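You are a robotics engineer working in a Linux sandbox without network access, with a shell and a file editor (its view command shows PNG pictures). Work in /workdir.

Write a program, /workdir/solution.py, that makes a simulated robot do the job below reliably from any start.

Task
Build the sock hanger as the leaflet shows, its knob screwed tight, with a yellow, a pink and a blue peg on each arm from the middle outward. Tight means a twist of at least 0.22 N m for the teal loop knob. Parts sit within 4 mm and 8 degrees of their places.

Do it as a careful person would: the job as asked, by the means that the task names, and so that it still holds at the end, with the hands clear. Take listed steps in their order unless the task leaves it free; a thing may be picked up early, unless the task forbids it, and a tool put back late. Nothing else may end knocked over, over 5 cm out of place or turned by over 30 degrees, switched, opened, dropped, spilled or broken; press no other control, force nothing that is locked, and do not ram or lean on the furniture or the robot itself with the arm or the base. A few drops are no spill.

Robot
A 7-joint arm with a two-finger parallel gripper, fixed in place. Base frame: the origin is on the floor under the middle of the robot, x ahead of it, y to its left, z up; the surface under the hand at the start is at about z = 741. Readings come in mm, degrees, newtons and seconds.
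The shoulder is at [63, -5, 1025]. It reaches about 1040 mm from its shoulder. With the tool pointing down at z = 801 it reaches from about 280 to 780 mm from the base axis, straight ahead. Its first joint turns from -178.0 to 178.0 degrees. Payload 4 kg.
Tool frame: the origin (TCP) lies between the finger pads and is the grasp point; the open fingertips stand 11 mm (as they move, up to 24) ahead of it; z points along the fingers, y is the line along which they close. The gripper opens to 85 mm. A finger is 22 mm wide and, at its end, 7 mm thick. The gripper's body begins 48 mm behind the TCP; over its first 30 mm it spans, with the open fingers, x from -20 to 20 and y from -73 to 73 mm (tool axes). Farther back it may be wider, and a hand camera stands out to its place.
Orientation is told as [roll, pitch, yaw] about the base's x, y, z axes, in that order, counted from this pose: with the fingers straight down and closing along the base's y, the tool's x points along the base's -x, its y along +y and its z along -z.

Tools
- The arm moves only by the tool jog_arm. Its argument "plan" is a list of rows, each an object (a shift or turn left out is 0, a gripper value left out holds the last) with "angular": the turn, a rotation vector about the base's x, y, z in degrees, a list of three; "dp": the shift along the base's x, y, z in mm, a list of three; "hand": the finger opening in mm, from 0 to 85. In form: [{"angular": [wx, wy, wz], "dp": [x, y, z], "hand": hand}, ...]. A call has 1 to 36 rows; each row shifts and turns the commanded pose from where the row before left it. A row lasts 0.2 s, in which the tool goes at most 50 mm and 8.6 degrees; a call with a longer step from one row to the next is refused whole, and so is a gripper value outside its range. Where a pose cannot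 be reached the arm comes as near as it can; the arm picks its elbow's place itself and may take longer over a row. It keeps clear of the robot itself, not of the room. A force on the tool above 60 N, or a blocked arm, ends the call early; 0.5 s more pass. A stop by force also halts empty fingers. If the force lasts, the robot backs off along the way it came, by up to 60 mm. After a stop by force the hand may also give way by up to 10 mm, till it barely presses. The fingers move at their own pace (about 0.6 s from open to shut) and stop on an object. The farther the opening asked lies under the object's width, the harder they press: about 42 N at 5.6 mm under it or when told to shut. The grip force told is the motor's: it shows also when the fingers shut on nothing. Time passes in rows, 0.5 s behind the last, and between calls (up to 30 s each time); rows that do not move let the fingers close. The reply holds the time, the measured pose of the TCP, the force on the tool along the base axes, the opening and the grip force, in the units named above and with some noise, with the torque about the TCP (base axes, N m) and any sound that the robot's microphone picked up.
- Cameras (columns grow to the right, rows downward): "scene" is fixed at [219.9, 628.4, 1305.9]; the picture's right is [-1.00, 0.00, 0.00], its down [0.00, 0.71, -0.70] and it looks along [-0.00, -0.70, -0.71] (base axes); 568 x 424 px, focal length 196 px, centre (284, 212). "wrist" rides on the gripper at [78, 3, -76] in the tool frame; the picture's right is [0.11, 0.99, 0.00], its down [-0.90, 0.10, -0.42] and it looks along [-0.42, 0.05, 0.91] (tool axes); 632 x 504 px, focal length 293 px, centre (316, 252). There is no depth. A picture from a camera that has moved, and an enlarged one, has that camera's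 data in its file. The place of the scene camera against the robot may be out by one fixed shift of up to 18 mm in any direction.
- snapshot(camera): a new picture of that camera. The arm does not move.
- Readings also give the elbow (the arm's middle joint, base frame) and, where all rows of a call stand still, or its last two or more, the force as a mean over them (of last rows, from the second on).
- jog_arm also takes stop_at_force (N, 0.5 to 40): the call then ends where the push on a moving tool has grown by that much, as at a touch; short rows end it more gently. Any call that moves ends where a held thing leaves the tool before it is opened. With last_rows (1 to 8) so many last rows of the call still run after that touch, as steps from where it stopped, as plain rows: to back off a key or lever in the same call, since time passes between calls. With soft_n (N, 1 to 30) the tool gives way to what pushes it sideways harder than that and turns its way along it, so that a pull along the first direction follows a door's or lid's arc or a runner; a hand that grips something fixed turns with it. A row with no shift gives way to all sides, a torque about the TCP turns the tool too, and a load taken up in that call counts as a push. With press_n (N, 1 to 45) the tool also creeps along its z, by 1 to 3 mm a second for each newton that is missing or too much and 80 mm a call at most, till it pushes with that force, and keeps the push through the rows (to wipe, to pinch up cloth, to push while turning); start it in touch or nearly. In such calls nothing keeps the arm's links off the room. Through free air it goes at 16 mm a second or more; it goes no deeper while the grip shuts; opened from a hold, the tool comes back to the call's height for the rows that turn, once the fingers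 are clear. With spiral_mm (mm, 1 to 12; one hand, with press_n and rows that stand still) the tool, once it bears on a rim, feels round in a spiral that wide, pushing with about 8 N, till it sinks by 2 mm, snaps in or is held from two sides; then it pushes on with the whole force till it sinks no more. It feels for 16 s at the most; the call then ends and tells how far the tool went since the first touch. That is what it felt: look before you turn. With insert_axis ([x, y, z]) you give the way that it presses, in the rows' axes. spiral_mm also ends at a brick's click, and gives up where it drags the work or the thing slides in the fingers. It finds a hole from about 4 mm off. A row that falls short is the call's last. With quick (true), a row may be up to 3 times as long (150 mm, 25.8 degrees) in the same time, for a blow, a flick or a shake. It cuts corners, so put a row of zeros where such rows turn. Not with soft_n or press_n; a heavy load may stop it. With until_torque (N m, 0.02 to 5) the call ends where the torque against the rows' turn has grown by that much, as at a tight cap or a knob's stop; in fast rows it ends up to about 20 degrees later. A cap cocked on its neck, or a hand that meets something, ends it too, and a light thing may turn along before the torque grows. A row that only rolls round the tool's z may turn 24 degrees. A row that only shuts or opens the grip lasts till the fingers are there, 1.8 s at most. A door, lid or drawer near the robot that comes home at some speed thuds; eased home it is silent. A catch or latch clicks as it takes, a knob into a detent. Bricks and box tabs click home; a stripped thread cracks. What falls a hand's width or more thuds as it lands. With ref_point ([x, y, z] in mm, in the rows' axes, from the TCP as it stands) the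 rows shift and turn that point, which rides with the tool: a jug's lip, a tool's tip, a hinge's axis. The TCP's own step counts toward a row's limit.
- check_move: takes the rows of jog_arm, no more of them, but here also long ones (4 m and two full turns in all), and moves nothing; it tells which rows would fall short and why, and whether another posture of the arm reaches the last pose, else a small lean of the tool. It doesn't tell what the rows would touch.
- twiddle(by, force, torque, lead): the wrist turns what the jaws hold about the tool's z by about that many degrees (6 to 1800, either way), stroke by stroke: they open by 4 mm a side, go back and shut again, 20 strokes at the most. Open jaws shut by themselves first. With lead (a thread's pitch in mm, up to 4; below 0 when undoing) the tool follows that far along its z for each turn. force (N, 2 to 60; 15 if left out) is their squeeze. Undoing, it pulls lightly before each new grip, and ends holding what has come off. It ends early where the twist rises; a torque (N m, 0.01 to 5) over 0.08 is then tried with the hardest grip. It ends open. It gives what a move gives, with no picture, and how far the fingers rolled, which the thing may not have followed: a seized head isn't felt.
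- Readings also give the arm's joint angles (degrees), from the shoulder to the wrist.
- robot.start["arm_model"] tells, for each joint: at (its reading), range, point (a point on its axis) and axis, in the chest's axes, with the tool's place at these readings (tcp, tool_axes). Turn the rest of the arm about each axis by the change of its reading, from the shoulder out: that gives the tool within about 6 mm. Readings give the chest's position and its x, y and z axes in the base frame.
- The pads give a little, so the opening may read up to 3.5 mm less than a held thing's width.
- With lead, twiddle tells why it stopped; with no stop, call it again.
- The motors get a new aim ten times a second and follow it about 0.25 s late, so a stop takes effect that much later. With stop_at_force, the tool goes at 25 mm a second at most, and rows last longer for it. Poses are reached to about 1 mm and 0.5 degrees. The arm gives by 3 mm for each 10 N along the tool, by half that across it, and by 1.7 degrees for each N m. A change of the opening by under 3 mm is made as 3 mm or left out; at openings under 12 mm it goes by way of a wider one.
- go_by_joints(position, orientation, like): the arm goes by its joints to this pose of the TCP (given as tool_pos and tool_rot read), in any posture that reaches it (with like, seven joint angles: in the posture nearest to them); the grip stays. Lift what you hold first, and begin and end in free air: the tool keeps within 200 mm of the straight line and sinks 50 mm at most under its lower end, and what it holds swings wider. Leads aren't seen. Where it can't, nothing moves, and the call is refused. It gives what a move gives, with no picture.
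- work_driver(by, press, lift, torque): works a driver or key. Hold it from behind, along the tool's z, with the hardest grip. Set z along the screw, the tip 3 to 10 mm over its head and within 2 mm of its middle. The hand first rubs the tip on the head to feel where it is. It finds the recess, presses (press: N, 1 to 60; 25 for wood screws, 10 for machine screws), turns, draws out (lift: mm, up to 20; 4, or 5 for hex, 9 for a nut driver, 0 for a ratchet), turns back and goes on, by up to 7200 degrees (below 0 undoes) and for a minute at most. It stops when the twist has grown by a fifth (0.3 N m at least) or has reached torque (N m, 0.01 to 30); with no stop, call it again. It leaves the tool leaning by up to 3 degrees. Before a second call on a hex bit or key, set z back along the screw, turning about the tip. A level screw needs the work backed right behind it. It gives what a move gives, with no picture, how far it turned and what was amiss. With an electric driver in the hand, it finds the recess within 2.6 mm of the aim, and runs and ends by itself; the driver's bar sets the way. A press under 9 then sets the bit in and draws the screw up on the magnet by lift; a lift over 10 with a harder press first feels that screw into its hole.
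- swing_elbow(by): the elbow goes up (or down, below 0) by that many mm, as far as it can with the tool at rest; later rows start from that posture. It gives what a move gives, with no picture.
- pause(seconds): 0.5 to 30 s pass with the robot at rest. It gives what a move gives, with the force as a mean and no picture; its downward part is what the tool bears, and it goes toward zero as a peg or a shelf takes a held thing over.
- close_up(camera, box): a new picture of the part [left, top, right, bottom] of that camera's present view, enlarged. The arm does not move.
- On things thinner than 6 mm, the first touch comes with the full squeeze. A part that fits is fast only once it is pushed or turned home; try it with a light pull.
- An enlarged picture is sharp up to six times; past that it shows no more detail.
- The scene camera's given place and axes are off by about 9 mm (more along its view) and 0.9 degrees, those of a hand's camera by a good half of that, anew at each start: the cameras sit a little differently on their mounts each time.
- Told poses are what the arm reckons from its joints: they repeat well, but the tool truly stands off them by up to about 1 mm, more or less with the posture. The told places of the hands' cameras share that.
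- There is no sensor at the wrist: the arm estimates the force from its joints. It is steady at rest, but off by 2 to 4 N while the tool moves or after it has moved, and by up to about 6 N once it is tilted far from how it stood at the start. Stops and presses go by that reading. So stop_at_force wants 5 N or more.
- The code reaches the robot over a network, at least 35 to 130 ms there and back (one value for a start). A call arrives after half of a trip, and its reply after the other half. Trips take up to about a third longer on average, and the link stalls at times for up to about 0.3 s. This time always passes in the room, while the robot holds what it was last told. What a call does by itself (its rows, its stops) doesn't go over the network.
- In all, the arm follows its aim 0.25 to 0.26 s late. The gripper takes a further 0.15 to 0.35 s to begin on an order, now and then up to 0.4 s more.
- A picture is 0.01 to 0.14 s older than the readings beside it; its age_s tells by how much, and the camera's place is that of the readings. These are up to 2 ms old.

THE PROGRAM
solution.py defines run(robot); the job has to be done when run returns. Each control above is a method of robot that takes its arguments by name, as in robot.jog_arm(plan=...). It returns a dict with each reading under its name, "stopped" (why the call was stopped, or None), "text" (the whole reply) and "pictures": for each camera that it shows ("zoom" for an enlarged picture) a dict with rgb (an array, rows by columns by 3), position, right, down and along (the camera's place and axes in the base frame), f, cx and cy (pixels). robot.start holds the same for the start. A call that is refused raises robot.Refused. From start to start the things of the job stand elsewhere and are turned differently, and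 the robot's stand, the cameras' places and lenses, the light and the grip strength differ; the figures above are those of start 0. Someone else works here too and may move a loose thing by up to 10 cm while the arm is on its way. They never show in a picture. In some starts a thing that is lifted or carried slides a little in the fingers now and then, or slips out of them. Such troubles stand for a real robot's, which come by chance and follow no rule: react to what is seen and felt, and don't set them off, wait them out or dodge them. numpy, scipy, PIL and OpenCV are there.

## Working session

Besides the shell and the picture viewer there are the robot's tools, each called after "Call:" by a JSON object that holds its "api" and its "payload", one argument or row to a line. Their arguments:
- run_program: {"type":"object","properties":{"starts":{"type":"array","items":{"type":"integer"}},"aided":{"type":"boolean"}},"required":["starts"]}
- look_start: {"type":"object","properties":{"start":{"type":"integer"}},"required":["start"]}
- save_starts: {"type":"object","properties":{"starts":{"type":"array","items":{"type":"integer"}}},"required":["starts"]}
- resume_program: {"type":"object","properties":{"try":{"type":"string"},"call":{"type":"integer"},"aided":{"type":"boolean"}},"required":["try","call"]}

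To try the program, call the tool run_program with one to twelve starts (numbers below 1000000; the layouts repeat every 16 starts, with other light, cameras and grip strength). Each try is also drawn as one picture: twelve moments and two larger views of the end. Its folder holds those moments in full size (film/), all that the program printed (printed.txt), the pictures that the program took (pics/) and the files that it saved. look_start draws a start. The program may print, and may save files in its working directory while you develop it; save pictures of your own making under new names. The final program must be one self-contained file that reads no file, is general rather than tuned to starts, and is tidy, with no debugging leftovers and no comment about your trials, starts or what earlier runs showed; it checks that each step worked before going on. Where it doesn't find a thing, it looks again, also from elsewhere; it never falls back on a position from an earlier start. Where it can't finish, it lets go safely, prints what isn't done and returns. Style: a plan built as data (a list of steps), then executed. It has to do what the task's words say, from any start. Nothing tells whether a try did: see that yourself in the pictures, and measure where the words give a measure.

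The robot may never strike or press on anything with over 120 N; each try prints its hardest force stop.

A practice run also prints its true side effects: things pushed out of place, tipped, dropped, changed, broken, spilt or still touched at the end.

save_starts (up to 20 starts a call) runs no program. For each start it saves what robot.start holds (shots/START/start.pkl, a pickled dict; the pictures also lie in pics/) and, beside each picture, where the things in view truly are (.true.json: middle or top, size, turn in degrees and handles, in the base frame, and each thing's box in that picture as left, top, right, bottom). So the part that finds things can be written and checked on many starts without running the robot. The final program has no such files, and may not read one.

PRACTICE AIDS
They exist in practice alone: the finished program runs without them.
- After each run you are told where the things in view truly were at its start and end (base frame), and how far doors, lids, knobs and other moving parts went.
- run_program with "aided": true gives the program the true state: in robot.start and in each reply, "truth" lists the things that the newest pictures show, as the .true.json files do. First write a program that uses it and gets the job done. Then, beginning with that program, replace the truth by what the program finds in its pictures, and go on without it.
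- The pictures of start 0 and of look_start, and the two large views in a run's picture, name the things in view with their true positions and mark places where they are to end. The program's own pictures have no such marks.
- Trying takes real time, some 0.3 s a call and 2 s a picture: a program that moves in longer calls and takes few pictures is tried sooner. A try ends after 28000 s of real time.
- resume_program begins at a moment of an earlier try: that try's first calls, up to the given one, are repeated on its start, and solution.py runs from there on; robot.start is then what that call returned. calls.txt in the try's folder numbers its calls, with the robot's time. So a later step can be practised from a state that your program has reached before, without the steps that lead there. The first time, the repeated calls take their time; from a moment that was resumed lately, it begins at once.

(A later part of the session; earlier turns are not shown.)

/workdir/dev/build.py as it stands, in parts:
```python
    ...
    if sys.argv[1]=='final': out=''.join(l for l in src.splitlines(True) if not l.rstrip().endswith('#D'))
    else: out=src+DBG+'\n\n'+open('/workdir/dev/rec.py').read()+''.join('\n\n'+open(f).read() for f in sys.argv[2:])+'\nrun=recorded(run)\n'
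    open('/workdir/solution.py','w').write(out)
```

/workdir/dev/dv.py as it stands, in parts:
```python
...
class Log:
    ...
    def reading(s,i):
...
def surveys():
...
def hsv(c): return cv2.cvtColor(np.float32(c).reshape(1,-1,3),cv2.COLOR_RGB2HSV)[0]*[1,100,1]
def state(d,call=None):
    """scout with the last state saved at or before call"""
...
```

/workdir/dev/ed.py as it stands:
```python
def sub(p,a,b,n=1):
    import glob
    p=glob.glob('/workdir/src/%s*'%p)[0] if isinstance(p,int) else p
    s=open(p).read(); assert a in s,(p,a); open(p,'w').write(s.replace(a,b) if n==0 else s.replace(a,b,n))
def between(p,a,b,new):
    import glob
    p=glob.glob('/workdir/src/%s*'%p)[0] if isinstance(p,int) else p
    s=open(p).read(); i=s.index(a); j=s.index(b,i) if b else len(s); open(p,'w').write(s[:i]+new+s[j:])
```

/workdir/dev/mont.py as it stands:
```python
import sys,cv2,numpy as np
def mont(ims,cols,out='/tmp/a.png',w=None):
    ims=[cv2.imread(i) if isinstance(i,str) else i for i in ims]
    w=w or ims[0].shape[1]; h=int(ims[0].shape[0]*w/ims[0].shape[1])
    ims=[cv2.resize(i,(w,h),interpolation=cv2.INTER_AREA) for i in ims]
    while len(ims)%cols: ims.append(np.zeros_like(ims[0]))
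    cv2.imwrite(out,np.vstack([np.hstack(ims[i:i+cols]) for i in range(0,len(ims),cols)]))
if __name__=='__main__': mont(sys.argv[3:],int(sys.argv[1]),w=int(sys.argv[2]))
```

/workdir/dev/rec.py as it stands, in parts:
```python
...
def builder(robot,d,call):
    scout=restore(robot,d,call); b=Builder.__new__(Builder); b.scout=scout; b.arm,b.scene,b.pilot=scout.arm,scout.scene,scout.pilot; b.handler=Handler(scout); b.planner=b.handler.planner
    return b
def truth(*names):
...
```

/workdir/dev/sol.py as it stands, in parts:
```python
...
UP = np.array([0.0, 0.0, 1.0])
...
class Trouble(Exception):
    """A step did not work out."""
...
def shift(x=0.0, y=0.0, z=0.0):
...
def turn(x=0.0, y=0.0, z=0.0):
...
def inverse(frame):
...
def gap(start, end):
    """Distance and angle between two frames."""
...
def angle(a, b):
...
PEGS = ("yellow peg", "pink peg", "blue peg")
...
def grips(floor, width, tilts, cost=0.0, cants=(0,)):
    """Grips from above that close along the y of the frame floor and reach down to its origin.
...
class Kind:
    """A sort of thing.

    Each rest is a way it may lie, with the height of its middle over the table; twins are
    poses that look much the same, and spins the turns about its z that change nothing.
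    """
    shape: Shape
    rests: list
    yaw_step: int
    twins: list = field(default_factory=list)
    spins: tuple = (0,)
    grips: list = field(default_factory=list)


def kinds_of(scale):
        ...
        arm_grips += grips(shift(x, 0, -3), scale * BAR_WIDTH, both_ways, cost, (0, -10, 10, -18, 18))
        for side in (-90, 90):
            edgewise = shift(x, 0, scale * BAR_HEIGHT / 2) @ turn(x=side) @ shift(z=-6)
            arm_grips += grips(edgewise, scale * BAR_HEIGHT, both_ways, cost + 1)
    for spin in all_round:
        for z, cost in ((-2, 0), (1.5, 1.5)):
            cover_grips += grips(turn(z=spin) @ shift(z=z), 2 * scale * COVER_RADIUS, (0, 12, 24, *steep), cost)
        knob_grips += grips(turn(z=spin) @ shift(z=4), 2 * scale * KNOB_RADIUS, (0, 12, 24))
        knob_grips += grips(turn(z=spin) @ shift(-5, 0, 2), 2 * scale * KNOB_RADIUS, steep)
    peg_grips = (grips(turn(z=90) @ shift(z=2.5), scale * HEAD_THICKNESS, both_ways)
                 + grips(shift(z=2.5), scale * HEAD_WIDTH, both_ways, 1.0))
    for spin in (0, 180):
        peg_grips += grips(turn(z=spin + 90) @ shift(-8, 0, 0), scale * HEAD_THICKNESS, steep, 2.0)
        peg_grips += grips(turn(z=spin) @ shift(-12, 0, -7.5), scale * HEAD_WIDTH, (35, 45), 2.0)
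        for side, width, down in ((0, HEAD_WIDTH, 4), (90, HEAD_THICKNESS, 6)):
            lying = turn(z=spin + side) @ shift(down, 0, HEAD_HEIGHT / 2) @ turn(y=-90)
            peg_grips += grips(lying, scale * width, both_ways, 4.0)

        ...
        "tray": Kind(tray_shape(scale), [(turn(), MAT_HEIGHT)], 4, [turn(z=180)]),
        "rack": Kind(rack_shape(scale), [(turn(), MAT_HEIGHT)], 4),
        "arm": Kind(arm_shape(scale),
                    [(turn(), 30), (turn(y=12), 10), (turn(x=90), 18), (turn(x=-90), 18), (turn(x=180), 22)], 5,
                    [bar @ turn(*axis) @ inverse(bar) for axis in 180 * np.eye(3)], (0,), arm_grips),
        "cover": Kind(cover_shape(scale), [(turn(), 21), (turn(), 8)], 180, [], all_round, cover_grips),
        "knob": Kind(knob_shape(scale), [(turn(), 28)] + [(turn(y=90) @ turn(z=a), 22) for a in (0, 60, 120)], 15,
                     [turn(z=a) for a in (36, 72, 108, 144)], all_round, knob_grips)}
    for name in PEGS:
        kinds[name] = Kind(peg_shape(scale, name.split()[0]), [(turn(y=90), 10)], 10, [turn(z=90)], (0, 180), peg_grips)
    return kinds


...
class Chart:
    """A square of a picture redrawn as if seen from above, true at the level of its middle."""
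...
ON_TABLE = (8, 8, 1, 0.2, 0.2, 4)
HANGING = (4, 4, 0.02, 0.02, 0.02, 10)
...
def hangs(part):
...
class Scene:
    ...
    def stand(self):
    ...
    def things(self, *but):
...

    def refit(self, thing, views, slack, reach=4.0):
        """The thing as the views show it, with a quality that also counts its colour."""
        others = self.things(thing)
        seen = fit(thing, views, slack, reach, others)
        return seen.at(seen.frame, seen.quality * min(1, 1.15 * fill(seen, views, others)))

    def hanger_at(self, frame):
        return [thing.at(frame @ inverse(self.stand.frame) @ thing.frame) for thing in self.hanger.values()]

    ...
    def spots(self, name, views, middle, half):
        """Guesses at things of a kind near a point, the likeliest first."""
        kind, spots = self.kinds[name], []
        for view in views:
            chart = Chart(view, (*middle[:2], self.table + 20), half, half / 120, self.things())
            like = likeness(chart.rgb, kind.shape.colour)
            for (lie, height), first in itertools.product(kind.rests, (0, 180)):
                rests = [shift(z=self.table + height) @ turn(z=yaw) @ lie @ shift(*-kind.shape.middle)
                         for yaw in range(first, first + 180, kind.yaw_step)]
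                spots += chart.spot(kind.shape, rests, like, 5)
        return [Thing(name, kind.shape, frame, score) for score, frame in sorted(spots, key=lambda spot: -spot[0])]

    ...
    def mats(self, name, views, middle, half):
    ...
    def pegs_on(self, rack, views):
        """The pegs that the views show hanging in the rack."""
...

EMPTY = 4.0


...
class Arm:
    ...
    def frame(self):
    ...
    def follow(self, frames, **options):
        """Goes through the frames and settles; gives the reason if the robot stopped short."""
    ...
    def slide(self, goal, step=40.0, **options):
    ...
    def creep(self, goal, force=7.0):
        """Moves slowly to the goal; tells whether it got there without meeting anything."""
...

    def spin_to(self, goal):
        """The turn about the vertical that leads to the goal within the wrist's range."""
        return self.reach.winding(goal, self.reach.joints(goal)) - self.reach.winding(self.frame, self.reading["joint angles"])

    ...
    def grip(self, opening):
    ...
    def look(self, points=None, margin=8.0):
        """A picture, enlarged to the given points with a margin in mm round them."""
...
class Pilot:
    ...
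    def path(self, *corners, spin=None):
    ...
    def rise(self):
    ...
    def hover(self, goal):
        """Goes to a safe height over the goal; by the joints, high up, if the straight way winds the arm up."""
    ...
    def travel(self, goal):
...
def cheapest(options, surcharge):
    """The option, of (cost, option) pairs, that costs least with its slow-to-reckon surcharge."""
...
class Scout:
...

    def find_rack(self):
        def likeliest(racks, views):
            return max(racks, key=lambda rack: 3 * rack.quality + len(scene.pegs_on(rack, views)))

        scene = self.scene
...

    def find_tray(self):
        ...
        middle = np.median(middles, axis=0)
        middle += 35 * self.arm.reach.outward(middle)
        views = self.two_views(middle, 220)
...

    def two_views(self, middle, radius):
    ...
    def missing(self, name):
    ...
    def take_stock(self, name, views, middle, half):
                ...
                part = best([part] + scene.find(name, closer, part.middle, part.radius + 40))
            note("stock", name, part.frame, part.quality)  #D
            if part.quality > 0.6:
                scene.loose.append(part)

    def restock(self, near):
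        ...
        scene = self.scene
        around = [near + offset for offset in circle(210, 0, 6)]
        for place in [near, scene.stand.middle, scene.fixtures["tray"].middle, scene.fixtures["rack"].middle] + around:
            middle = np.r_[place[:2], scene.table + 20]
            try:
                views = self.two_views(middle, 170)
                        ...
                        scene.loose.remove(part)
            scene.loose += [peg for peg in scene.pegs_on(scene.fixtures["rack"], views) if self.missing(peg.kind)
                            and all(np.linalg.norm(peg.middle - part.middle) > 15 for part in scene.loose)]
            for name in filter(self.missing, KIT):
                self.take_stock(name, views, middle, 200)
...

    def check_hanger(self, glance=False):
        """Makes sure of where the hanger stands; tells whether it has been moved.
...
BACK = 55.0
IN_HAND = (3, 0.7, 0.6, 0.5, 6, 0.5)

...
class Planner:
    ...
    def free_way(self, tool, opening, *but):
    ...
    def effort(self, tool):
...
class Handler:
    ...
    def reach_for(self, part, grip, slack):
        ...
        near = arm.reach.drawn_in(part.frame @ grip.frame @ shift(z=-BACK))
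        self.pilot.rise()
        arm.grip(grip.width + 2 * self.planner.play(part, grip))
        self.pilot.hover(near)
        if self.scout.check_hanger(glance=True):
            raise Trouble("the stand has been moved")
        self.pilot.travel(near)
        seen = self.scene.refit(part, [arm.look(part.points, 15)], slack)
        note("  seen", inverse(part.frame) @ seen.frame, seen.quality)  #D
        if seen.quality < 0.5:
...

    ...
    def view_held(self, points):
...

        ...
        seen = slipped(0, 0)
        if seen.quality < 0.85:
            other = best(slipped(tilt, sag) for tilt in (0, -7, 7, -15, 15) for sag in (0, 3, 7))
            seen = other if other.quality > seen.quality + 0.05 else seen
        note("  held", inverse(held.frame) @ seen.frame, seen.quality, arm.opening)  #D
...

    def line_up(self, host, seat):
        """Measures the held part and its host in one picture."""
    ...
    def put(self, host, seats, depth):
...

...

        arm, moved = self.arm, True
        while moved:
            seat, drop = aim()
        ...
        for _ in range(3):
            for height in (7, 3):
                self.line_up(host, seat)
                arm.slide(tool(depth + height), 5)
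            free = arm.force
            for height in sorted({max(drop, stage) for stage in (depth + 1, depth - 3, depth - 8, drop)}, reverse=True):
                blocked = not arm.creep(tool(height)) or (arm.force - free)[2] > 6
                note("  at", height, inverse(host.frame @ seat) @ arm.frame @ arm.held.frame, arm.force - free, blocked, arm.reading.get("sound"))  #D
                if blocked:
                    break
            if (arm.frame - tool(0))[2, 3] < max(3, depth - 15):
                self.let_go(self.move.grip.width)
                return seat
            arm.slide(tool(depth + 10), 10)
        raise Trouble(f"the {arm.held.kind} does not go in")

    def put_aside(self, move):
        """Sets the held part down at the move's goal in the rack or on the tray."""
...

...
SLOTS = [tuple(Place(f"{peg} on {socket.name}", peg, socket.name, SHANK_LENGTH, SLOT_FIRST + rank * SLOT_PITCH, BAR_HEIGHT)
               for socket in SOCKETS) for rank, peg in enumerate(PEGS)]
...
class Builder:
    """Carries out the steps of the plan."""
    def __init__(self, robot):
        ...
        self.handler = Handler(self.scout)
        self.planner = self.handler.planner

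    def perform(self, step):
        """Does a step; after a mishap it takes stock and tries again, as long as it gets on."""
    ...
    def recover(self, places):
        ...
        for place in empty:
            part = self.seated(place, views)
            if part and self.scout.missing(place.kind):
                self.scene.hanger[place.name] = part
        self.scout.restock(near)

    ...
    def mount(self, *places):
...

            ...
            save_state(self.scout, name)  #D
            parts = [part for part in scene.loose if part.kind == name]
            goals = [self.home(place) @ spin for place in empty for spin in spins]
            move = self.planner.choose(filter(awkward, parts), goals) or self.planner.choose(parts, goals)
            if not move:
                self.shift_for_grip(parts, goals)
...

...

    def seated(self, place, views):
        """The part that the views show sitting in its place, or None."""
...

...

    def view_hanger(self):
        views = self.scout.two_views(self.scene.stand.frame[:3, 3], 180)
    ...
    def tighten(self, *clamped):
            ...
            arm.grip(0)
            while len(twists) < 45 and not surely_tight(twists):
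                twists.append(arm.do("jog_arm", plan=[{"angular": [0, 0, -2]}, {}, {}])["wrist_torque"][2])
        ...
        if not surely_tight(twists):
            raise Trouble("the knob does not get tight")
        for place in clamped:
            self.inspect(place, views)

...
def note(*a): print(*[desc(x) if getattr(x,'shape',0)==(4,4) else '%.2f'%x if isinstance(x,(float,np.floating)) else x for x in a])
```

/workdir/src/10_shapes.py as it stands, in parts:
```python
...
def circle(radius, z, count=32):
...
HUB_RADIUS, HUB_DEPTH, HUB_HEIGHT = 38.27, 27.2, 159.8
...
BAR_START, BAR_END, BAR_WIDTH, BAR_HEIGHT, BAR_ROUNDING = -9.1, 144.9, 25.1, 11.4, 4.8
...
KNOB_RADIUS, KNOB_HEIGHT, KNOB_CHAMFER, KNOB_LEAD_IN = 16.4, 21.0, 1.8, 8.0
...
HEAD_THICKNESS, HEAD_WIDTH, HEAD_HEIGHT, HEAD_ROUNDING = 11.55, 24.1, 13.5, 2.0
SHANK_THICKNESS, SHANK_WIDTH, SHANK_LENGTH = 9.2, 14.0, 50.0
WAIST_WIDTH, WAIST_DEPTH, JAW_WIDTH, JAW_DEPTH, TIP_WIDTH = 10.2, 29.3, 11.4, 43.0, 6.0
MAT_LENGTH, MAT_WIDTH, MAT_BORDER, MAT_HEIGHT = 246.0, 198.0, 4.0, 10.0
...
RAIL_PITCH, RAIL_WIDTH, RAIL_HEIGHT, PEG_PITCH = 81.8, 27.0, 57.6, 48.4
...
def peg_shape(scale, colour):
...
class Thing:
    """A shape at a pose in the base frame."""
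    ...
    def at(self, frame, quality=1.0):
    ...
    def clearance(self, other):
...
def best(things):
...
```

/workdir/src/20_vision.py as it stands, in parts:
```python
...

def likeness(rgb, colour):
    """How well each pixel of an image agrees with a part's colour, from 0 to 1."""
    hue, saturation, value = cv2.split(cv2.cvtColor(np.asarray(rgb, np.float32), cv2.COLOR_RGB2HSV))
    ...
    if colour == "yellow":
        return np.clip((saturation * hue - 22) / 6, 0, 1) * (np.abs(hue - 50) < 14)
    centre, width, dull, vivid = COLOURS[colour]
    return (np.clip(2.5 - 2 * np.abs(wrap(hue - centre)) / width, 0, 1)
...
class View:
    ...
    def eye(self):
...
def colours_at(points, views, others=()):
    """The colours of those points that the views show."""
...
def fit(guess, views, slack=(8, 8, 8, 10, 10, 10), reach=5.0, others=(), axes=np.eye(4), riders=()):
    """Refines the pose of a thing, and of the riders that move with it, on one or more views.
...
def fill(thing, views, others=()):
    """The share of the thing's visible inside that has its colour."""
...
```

View /tmp/m.png

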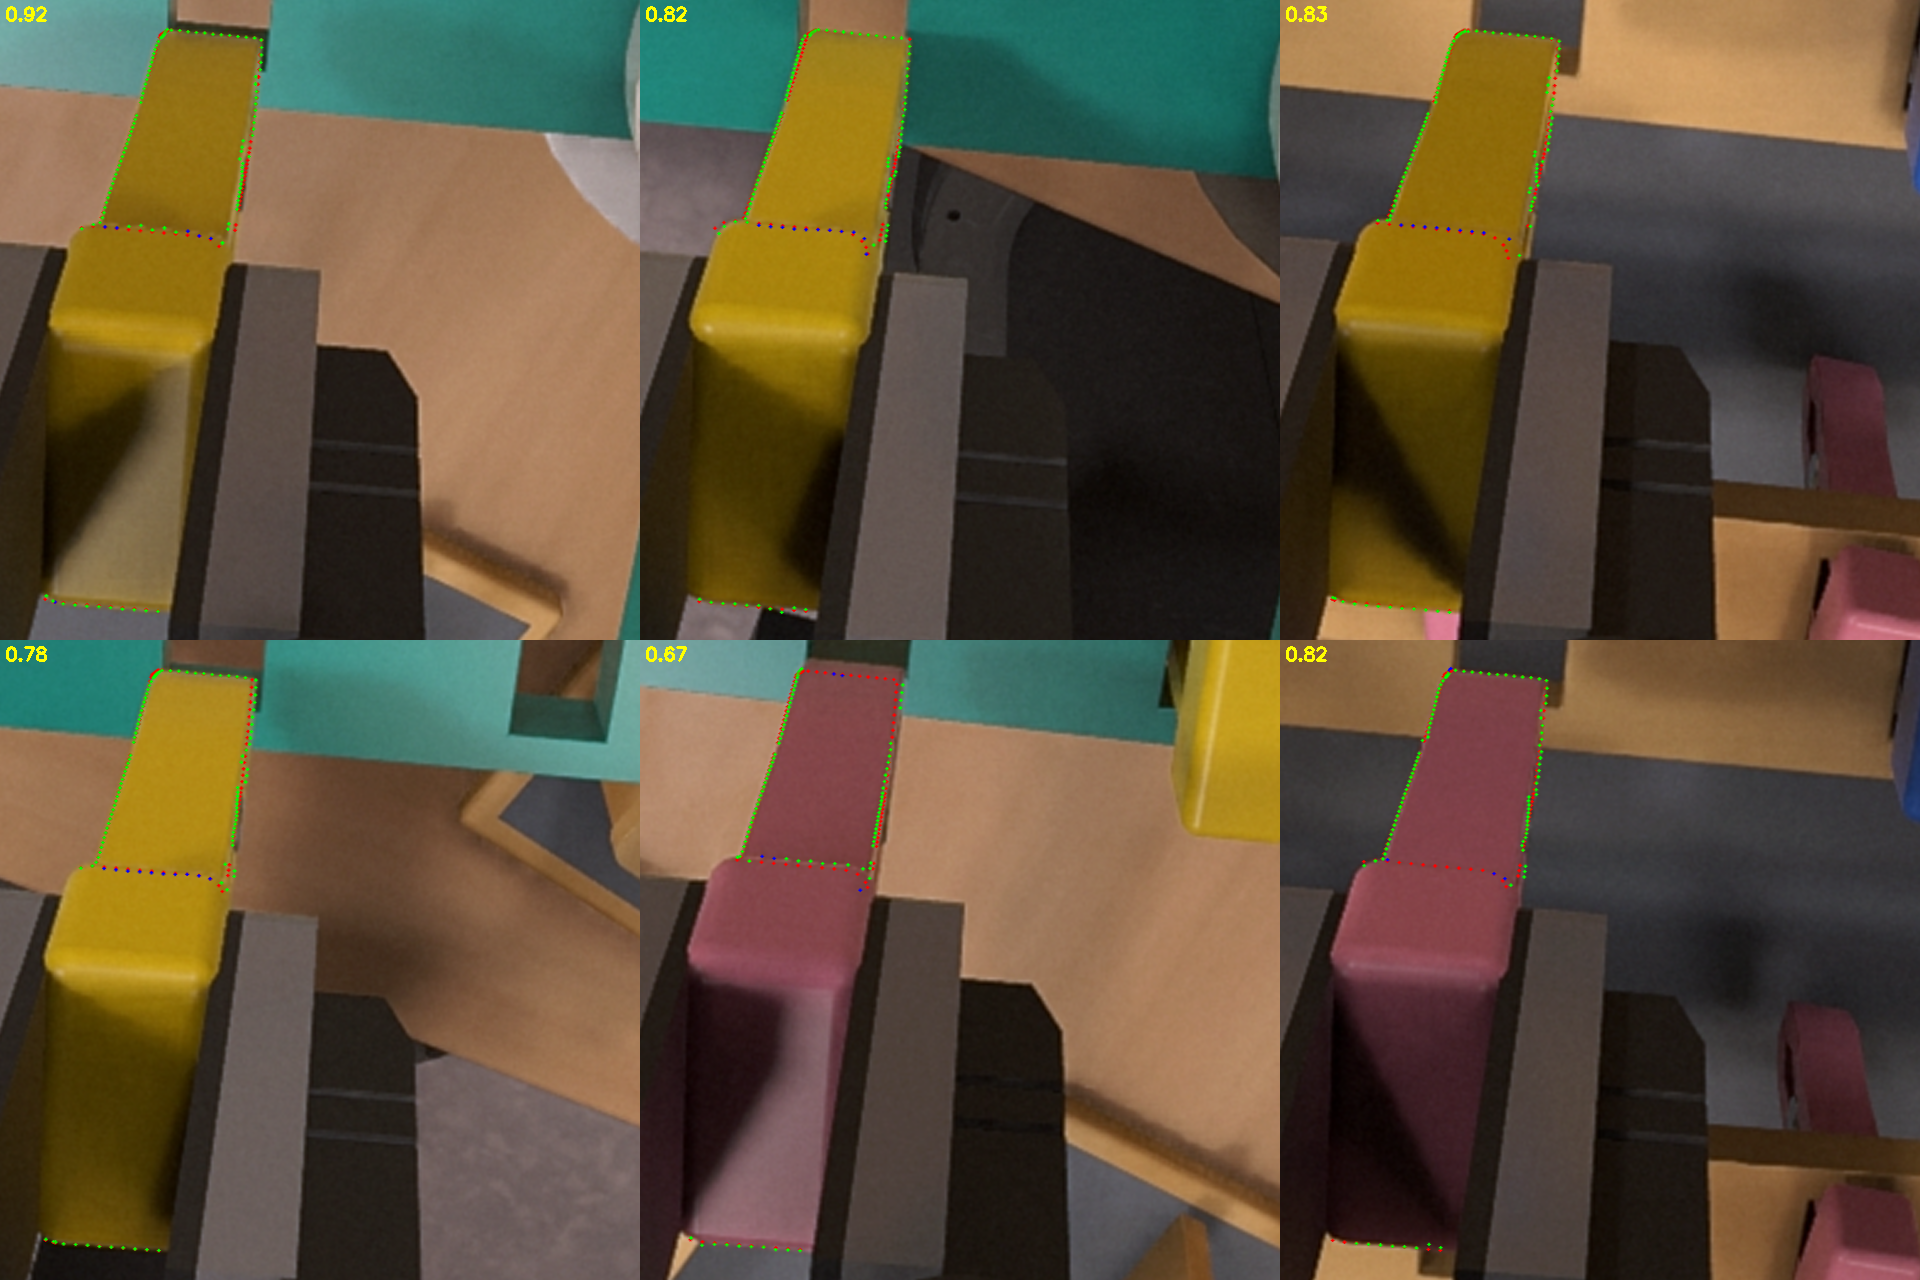

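```bash
cd /workdir && python3 - <<'E'
import sys; sys.path.insert(0,'dev')
from ed import *
sub(10,'= 9.2, 14.0, 50.0','= 9.4, 14.0, 50.0')
sub(20,'(saturation * hue - 22) / 6','(saturation * hue - 20) / 6')
sub(20,'(np.abs(hue - 50) < 14)','(np.abs(hue - 50) < 16)')
# kinds
sub(15,'''    poses that look much the same, and spins the turns about its z that change nothing.
''','''    poses that look much the same, and spins the turns about its z that change nothing.
    A kind that is a push fit has pushes: ways for the shut fingers to bear on its top.
''')
sub(15,'''    grips: list = field(default_factory=list)
''','''    grips: list = field(default_factory=list)
    pushes: list = field(default_factory=list)
''')
sub(15,'''        knob_grips += grips(turn(z=spin) @ shift(-5, 0, 2), 2 * scale * KNOB_RADIUS, steep)
''','''        for z, cost in ((2, 0), (6, 0.5)):
            knob_grips += grips(turn(z=spin) @ shift(-5, 0, z), 2 * scale * KNOB_RADIUS, steep, cost)
''')
between(15,'    for name in PEGS:\n        kinds','    return kinds','''    pushes = [push for spin in (0, 90) for push in grips(turn(z=spin) @ shift(z=scale * HEAD_HEIGHT), 0, both_ways)]
    for name in PEGS:
        kinds[name] = Kind(peg_shape(scale, name.split()[0]), [(turn(y=90), 10)], 10, [turn(z=90)], (0, 180),
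                           peg_grips, pushes)
''')
# arm
sub(40,'EMPTY = 4.0','EMPTY = 4.0\nGIVE = 0.3')
sub(40,'''    def spin_to(self, goal):''','''    def press(self, floor, free):
        """Pushes down, at most to the floor, till nothing yields any more; then takes the push off."""
        push = 0.0
        for _ in range(40):
            height = self.frame[2, 3]
            self.follow([shift(z=-1.2) @ self.frame])
            push, sunk = (self.force - free)[2], height - self.frame[2, 3]
            if push > 16 or (push > 8 and sunk < 0.6) or self.frame[2, 3] < floor:
                break
        note("  pressed", _, self.frame[2, 3] - floor, push)  #D
        self.follow([shift(z=GIVE * push) @ self.frame])

    def spin_to(self, goal):''')
# handler
sub(70,'IN_HAND = (3, 0.7, 0.6, 0.5, 6, 0.5)','FIRM = 15.0\nIN_HAND = (3, 0.7, 0.7, 1.5, 6, 0.5)')
sub(70,'''        if seen.quality < 0.85:''','''        if seen.quality < 0.75:''')
sub(70,'seen.quality + 0.05 else','seen.quality + 0.15 else')
between(70,'''            for height in (7, 3):''','''            if (arm.frame - tool(0))''','''            for height in (7, 3):
                self.line_up(host, seat)
                arm.creep(tool(depth + height))
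            free = arm.force
            for height in sorted({max(drop, stage) for stage in (depth + 1, depth - 3, depth - 8, drop)}, reverse=True):
                force = FIRM if snug and height == drop else 7
                blocked = not arm.creep(tool(height), force) or (arm.force - free)[2] > force - 1
                note("  at", height, inverse(host.frame @ seat) @ arm.frame @ arm.held.frame, arm.force - free, blocked, arm.reading.get("sound"))  #D
                if blocked:
                    break
            if snug and height == drop:
                arm.press(tool(0)[2, 3] - drop - 2.5, free)
''')
sub(70,'''        arm, moved = self.arm, True
''','''        arm, moved, snug = self.arm, True, host.kind == "arm"
''')
sub(70,'''    def put_aside(self, move):''','''    def push_home(self, part, home):
        """Presses a part that stands proud down with the shut fingers."""
        def blocked(push):
            return 0 if all(self.planner.free_way(frame @ push.frame, 0, part) for frame in (part.frame, home)) else np.inf

        arm = self.arm
        push = cheapest([(push.cost + self.planner.effort(home @ push.frame), push)
                         for push in self.scene.kinds[part.kind].pushes], blocked)
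        if not push:
            raise Trouble(f"the hand has no room over the {part.kind}")
        tool, proud = part.frame @ push.frame, (part.frame - home)[2, 3]
        self.pilot.rise()
        arm.grip(0)
        self.pilot.hover(shift(z=20) @ tool)
        if not self.scout.check_hanger():
            self.pilot.travel(shift(z=20) @ tool)
            free = arm.force
            arm.creep(shift(z=min(3 - proud, 0)) @ tool, FIRM)
            arm.press(tool[2, 3] - proud - 2.5, free)
            arm.slide(shift(z=20) @ tool, 15)
            part.frame = home

    def put_aside(self, move):''')
sub(70,'''        seen = self.scene.refit(part, [arm.look(part.points, 15)], slack)
''','''        seen = self.scene.locate(part, [arm.look(part.points, 15)], slack, circle(5, 0, 6))
''')
# scene
between(30,'    def refit(self','    def hanger_at(','''    def refit(self, thing, views, slack, reach=4.0, offset=(0, 0, 0)):
        """The thing as the views show it, with a quality that also counts its colour."""
        others = self.things(thing)
        seen = fit(thing.at(shift(*offset) @ thing.frame), views, slack, reach, others)
        return seen.at(seen.frame, seen.quality * min(1, 1.15 * fill(seen, views, others)))

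    def locate(self, thing, views, slack, offsets):
        """Refits the thing, and if that leaves doubt, also from the offsets."""
        seen = self.refit(thing, views, slack)
        if seen.quality < 0.8 and len(offsets):
            other = best(self.refit(thing, views, slack, offset=offset) for offset in offsets)
            return other if other.quality > seen.quality + 0.08 else seen
        return seen

    def rested(self, frame, part):
        """The frame, raised by the little that would leave the part sunk into the table or the tray."""
        supports = [self.fixtures["tray"].clearance(part.at(frame))] if "tray" in self.fixtures else []
        sunk = -min(0, part.at(frame).bottom - self.table, *supports)
        return shift(z=sunk if sunk < 4 else 0) @ frame

''')
sub(30,'''        kind, spots = self.kinds[name], []
        for view in views:
            chart = Chart(view, (*middle[:2], self.table + 20),''','''        kind, spots = self.kinds[name], []
        floors = self.table + self.scale * np.array([0, RAIL_HEIGHT + MAT_HEIGHT, HUB_HEIGHT + BAR_HEIGHT])
        floor = floors[np.argmin(np.abs(floors + 20 - middle[2]))]
        for view in views:
            chart = Chart(view, (*middle[:2], floor + 20),''')
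sub(30,'shift(z=self.table + height) @ turn(z=yaw) @ lie','shift(z=floor + height) @ turn(z=yaw) @ lie')
sub(30,'"""Guesses at things of a kind near a point, the likeliest first."""','"""Guesses at things of a kind on the table, the rack or the hanger near a point, the likeliest first."""')
# scout
between(60,'    def find_rack(self):','        middle += 35','''    def under(self, view):
        return np.r_[view.eye[:2], self.scene.table]

    def find_rack(self):
        def likeliest(racks, views):
            return max(racks, key=lambda rack: 8 * rack.quality + len(scene.pegs_on(rack, views)))

        scene = self.scene
        racks = [rack for view in self.overviews for rack in scene.mats("rack", [view], self.under(view), 420)]
        if racks:
            rack = likeliest(racks, self.overviews)
            views = self.two_views(rack.middle + 35 * UP, 160)
            rack = likeliest([fit(rack.at(rack.frame @ shift(x)), views, ON_TABLE, 8) for x in range(-96, 97, 8)], views)
            pegs = scene.pegs_on(rack, views)
            note("rack", rack.frame, rack.quality, len(pegs))  #D
            if len(pegs) > 8:
                scene.loose += pegs
                return rack
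        raise Trouble("the rack of pegs is not in sight")

    def find_tray(self):
        scene = self.scene
        arms = [fit(guess, [view]) for view in self.overviews
                for guess in scene.spots("arm", [view], self.under(view), 380)[:12]]
        if not arms or best(arms).quality < 0.4:
            raise Trouble("the arms are not in sight")
        middle = np.median([arm.middle for arm in arms if arm.quality > 0.75 * best(arms).quality], axis=0)
''')
sub(60,'''            note("stock", name, part.frame, part.quality)  #D
            if part.quality > 0.6:
                scene.loose.append(part)''','''            note("stock", name, part.frame, part.quality)  #D
            if part.quality > 0.6:
                scene.loose.append(part)''')
sub(60,'''        around = [near + offset for offset in circle(210, 0, 6)]
        for place in [near, scene.stand.middle, scene.fixtures["tray"].middle, scene.fixtures["rack"].middle] + around:
            middle = np.r_[place[:2], scene.table + 20]
            try:''','''        tray, rack = (scene.fixtures[name].middle for name in ("tray", "rack"))
        low = [np.r_[place[:2], scene.table + 20] for place in (near, scene.stand.middle, tray, rack, *near + circle(210, 0, 6))]
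        for middle in low[:4] + [scene.stand.middle + 45 * UP, rack + 77 * UP] + low[4:]:
            try:''')
# builder
between(80,'    def seated(self, place, views):','    def view_hanger(','''    def sighting(self, place, views):
        """The part that the views show in its place or part way in, or None."""
        scene = self.scene
        part = scene.hanger.get(place.name, Thing(place.kind, scene.kinds[place.kind].shape, self.home(place)))
        seen = scene.locate(part, views, (2, 2, 2, 3, 3, 5), [rise * UP for rise in np.arange(5, place.depth - 8, 6)])
        note("  sighting", place.name, inverse(self.home(place)) @ seen.frame, seen.quality)  #D
        return seen if seen.quality > 0.5 else None

    def seated(self, place, part):
        """Whether the part sits in its place; arms and cover lie a little askew till they are clamped."""
        home, spins = self.home(place), self.scene.kinds[place.kind].spins
        skews = [gap(home @ turn(z=spin), part.frame)[1] for spin in spins]
        skew = angle(home[:3, 2], part.frame[:3, 2]) if len(spins) > 2 else min(skews)
        leeway = 2.7 if place.kind in PEGS else 4 if self.clamped else 6
        return np.linalg.norm(part.middle - part.at(home).middle) < leeway and skew < 8

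    def inspect(self, place, views):
        """Makes sure that a part sits in its place, with a closer look and a push if need be."""
        scene, part = self.scene, self.scene.hanger[place.name]
        seen = self.sighting(place, views)
        for closer in range(3):
            if seen and self.seated(place, seen) and (closer or seen.quality > 0.65):
                break
            if closer:
                if not seen or not hangs(seen):
                    break
                part.frame = seen.frame
                self.handler.push_home(part, self.home(place))
            self.step_back()
            seen = self.sighting(place, self.scout.two_views(part.middle, part.radius + 10))
        part.frame = (seen or part).frame
        if not seen or not self.seated(place, seen):
            del scene.hanger[place.name]
            scene.loose += [part] if seen else []
            raise Trouble(f"the {place.name} is not in its place")

    def step_back(self):
        self.pilot.rise()
        self.arm.grip(85)
        self.scout.check_hanger()

''')
sub(80,'''        self.planner = self.handler.planner
''','''        self.planner = self.handler.planner
        self.clamped = False
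''')
sub(80,'''        self.pilot.rise()
        self.arm.grip(85)
        self.scout.check_hanger()
        empty =''','''        self.step_back()
        empty =''')
sub(80,'''            part = self.seated(place, views)
            if part and self.scout.missing(place.kind):
                self.scene.hanger[place.name] = part
''','''            part = self.sighting(place, views)
            if part and self.scout.missing(place.kind):
                self.scene.hanger[place.name] = part
                self.inspect(place, views)
''')
sub(80,'''        self.pilot.rise()
        self.arm.grip(85)
        self.scout.check_hanger()
        views = self.view_hanger()
        for place in places:''','''        self.step_back()
        views = self.view_hanger()
        for place in places:''')
sub(80,'len(twists) < 45','len(twists) < 80')
sub(80,'''            raise Trouble("the knob does not get tight")
''','''            raise Trouble("the knob does not get tight")
        self.clamped = True
''')
sub(80,'''            parts = [part for part in scene.loose if part.kind == name]
''','''            parts = [part for part in scene.loose if part.kind == name]
            for part in parts:
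                part.frame = scene.rested(part.frame, part)
''')
sub('dev/rec.py','b.planner=b.handler.planner\n',"b.planner=b.handler.planner; b.clamped='knob' in b.scene.hanger\n")
E
cat > dev/t29.py <<'E'
from dv import *
import time
for d,i,arm,h in (('016_start0',268,0,10.5),('016_start0',296,1,19.5),('016_start0',482,2,13.5),('016_start0',516,3,.7)):
    S=state(d,i-1); b=Builder.__new__(Builder); b.scene=S.scene; b.clamped=True
    for k in [k for k in S.scene.hanger if 'peg' in k]: del S.scene.hanger[k]
    v=S.v(i); host=S.scene.hanger['arm %d'%(arm+1)]; host.frame=S.scene.refit(host,[S.v(max(k for k in S.L.pics if k<i))],(3,3,.1,.2,.2,2)).frame
    t=time.time(); p=b.sighting(SLOTS[0][arm],[v]); print(h,time.time()-t)
# colours
for L in surveys():
    out={}
    for nm in PEGS:
        P=np.vstack([np.array(t['centre'])+(0,0,29) for t in L.T if t['name'].startswith(nm.split()[0]+' hanging')]); c=colours_at(P,L.V[:7]); out[nm[:2]]=[likeness(c[None],k).mean().round(2) for k in ('yellow','pink','blue')]
    print(L.n,np.array(list(out.values())).ravel(),'yellow share',np.round([100*(likeness(v.rgb,'yellow')>.5).mean() for v in L.V[:7]],1))
E
python3 dev/t29.py
```

```text
  sighting yellow peg on arm 1 [-1.1 -2.4 10.3  2.4 -1.4 -0.8] 0.93
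10.5 0.1995832920074463
  sighting yellow peg on arm 2 [-0.5 -3.  19.5  0.7 -0.6 -0.2] 0.91
19.5 0.1789872646331787
  sighting yellow peg on arm 3 [-0.9 -3.3 13.7  2.1 -0.5 -0.7] 0.83
13.5 0.18309497833251953
  sighting yellow peg on arm 4 [ 0.4  0.7  1.3 -0.2  0.4 -0.5] 0.98
0.7 0.030368328094482422
0 [1. 0. 0. 0. 1. 0. 0. 0. 1.] yellow share [1.2 0.6 0.4 0.3 0.7 0.5 0.2]
1 [0.99 0.   0.   0.   1.   0.   0.   0.   1.  ] yellow share [0.7 1.2 0.9 0.8 0.8 0.7 0.1]
2 [0.97 0.   0.   0.   1.   0.   0.   0.   1.  ] yellow share [0.4 0.6 1.4 0.9 0.2 1.  0.1]
3 [0.95 0.   0.   0.   1.   0.   0.   0.   1.  ] yellow share [0.7 0.3 0.4 0.5 0.5 0.1 0. ]
4 [0.89 0.   0.   0.   1.   0.   0.   0.   1.  ] yellow share [0.2 0.3 0.3 0.2 0.3 0.1 0. ]
5 [0.95 0.   0.   0.   0.98 0.   0.   0.   1.  ] yellow share [30.7  3.6  1.8  1.9 33.1  1.   0.5]
6 [0.88 0.   0.   0.   1.   0.   0.   0.   1.  ] yellow share [0.9 0.3 3.4 4.  4.5 0.1 0. ]
7 [0.85 0.   0.   0.   1.   0.   0.   0.   1.  ] yellow share [30.5  2.1  1.2  1.2 16.4  1.   0.2]
9 [1. 0. 0. 0. 1. 0. 0. 0. 1.] yellow share [0.7 0.9 0.9 1.1 0.7 0.5 0.1]
11 [1. 0. 0. 0. 1. 0. 0. 0. 1.] yellow share [0.3 0.8 0.7 0.9 0.2 0.4 0.2]
12 [1.   0.   0.   0.   0.87 0.   0.   0.   1.  ] yellow share [10.9 17.5 11.5  7.7  9.   9.1  4.2]
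14 [0.97 0.   0.   0.   1.   0.   0.   0.   1.  ] yellow share [0.4 0.4 2.2 1.2 1.  1.3 0.2]
```

```bash
cd /workdir && cat > dev/t29.py <<'E'
from dv import *
def lk(rgb,a,w):
    h,s,v=cv2.split(cv2.cvtColor(np.asarray(rgb,np.float32),cv2.COLOR_RGB2HSV)); return np.clip((s*h-a)/6,0,1)*(abs(h-50)<w)
for L in surveys():
    P=np.vstack([np.array(t['centre'])+(0,0,29) for t in L.T if t['name'].startswith('yellow hanging')]); c=colours_at(P,L.V[:7])
    w=colours_at(np.r_[L.hub[:2,3],L.table]+circle(100,0),L.V[:7])
    print(L.n,'peg',np.percentile(hsv(c),(20,80),axis=0).round().ravel(),'wood',np.percentile(hsv(w),(50,85),axis=0).round().ravel(),[round(float(max(100*(lk(v.rgb,a,b)>.5).mean() for v in L.V[:7])),1) for a,b in((22,14),(20,14),(22,16))])
E
python3 dev/t29.py
```

```text
0 peg [ 48.  67. 209.  51.  79. 226.] wood [ 28.  42. 162.  39.  44. 182.] [0.8, 1.2, 0.9]
1 peg [ 48.  65. 178.  52.  76. 193.] wood [ 30.  42. 179.  32.  46. 189.] [0.7, 1.1, 0.8]
2 peg [ 43.  75. 192.  47.  86. 210.] wood [ 37.  43. 145.  39.  49. 157.] [0.5, 1.2, 0.6]
3 peg [ 46.  63. 191.  48.  72. 212.] wood [ 32.  37. 150.  32.  41. 172.] [0.5, 0.6, 0.6]
4 peg [ 45.  54. 222.  49.  74. 244.] wood [ 23.  32. 203.  26.  36. 220.] [0.2, 0.3, 0.2]
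5 peg [ 48.  64. 217.  52.  75. 228.] wood [ 42.  52. 183.  47.  60. 211.] [28.4, 32.8, 28.6]
6 peg [ 46.  66. 194.  49.  72. 212.] wood [ 33.  50. 134.  38.  53. 146.] [4.2, 4.4, 4.2]
7 peg [ 42.  61. 193.  49.  72. 205.] wood [ 37.  55. 140.  45.  57. 157.] [7.0, 30.5, 7.0]
9 peg [ 46.  73. 195.  48.  82. 213.] wood [ 44.  45. 175.  44.  48. 187.] [0.8, 1.0, 0.8]
11 peg [ 43.  65. 211.  50.  74. 229.] wood [284.  26. 148. 353.  29. 166.] [0.7, 0.8, 0.8]
12 peg [ 51.  61. 241.  55.  64. 246.] wood [ 44.  52. 202.  46.  55. 217.] [3.7, 17.5, 3.8]
14 peg [ 45.  68. 181.  46.  72. 193.] wood [ 20.  26. 148.  21.  30. 167.] [1.6, 1.7, 2.0]
```

```bash
cd /workdir && python3 - <<'E'
import sys; sys.path.insert(0,'dev')
from ed import *
sub(20,'''def likeness(rgb, colour):
    """How well each pixel of an image agrees with a part's colour, from 0 to 1."""''','''def likeness(rgb, colour, rare=False):
    """How well each pixel of an image agrees with a part's colour, from 0 to 1.

    Wood can be nearly yellow, so where that colour should be rare it has to stand out.
    """''')
between(20,'''        return np.clip((saturation * hue - 20)''','    centre, width','''        depth = saturation * hue * (np.abs(hue - 50) < 16)
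        return np.clip((depth - max(20, np.percentile(depth, 92) if rare else 0)) / 6, 0, 1)
''')
sub(30,'like = likeness(chart.rgb, kind.shape.colour)','like = likeness(chart.rgb, kind.shape.colour, rare=True)')
between(60,'            scene.loose += [peg for peg in scene.pegs_on','            for name in filter','''            for peg in scene.pegs_on(scene.fixtures["rack"], views):
                known = any(np.linalg.norm(peg.middle - part.middle) < 15 for part in scene.loose)
                if self.missing(peg.kind) and not known and scene.refit(peg, views, HANGING).quality > 0.55:
                    scene.loose.append(peg)
''')
E
python3 dev/build.py dev
```

```text
(no output)
```

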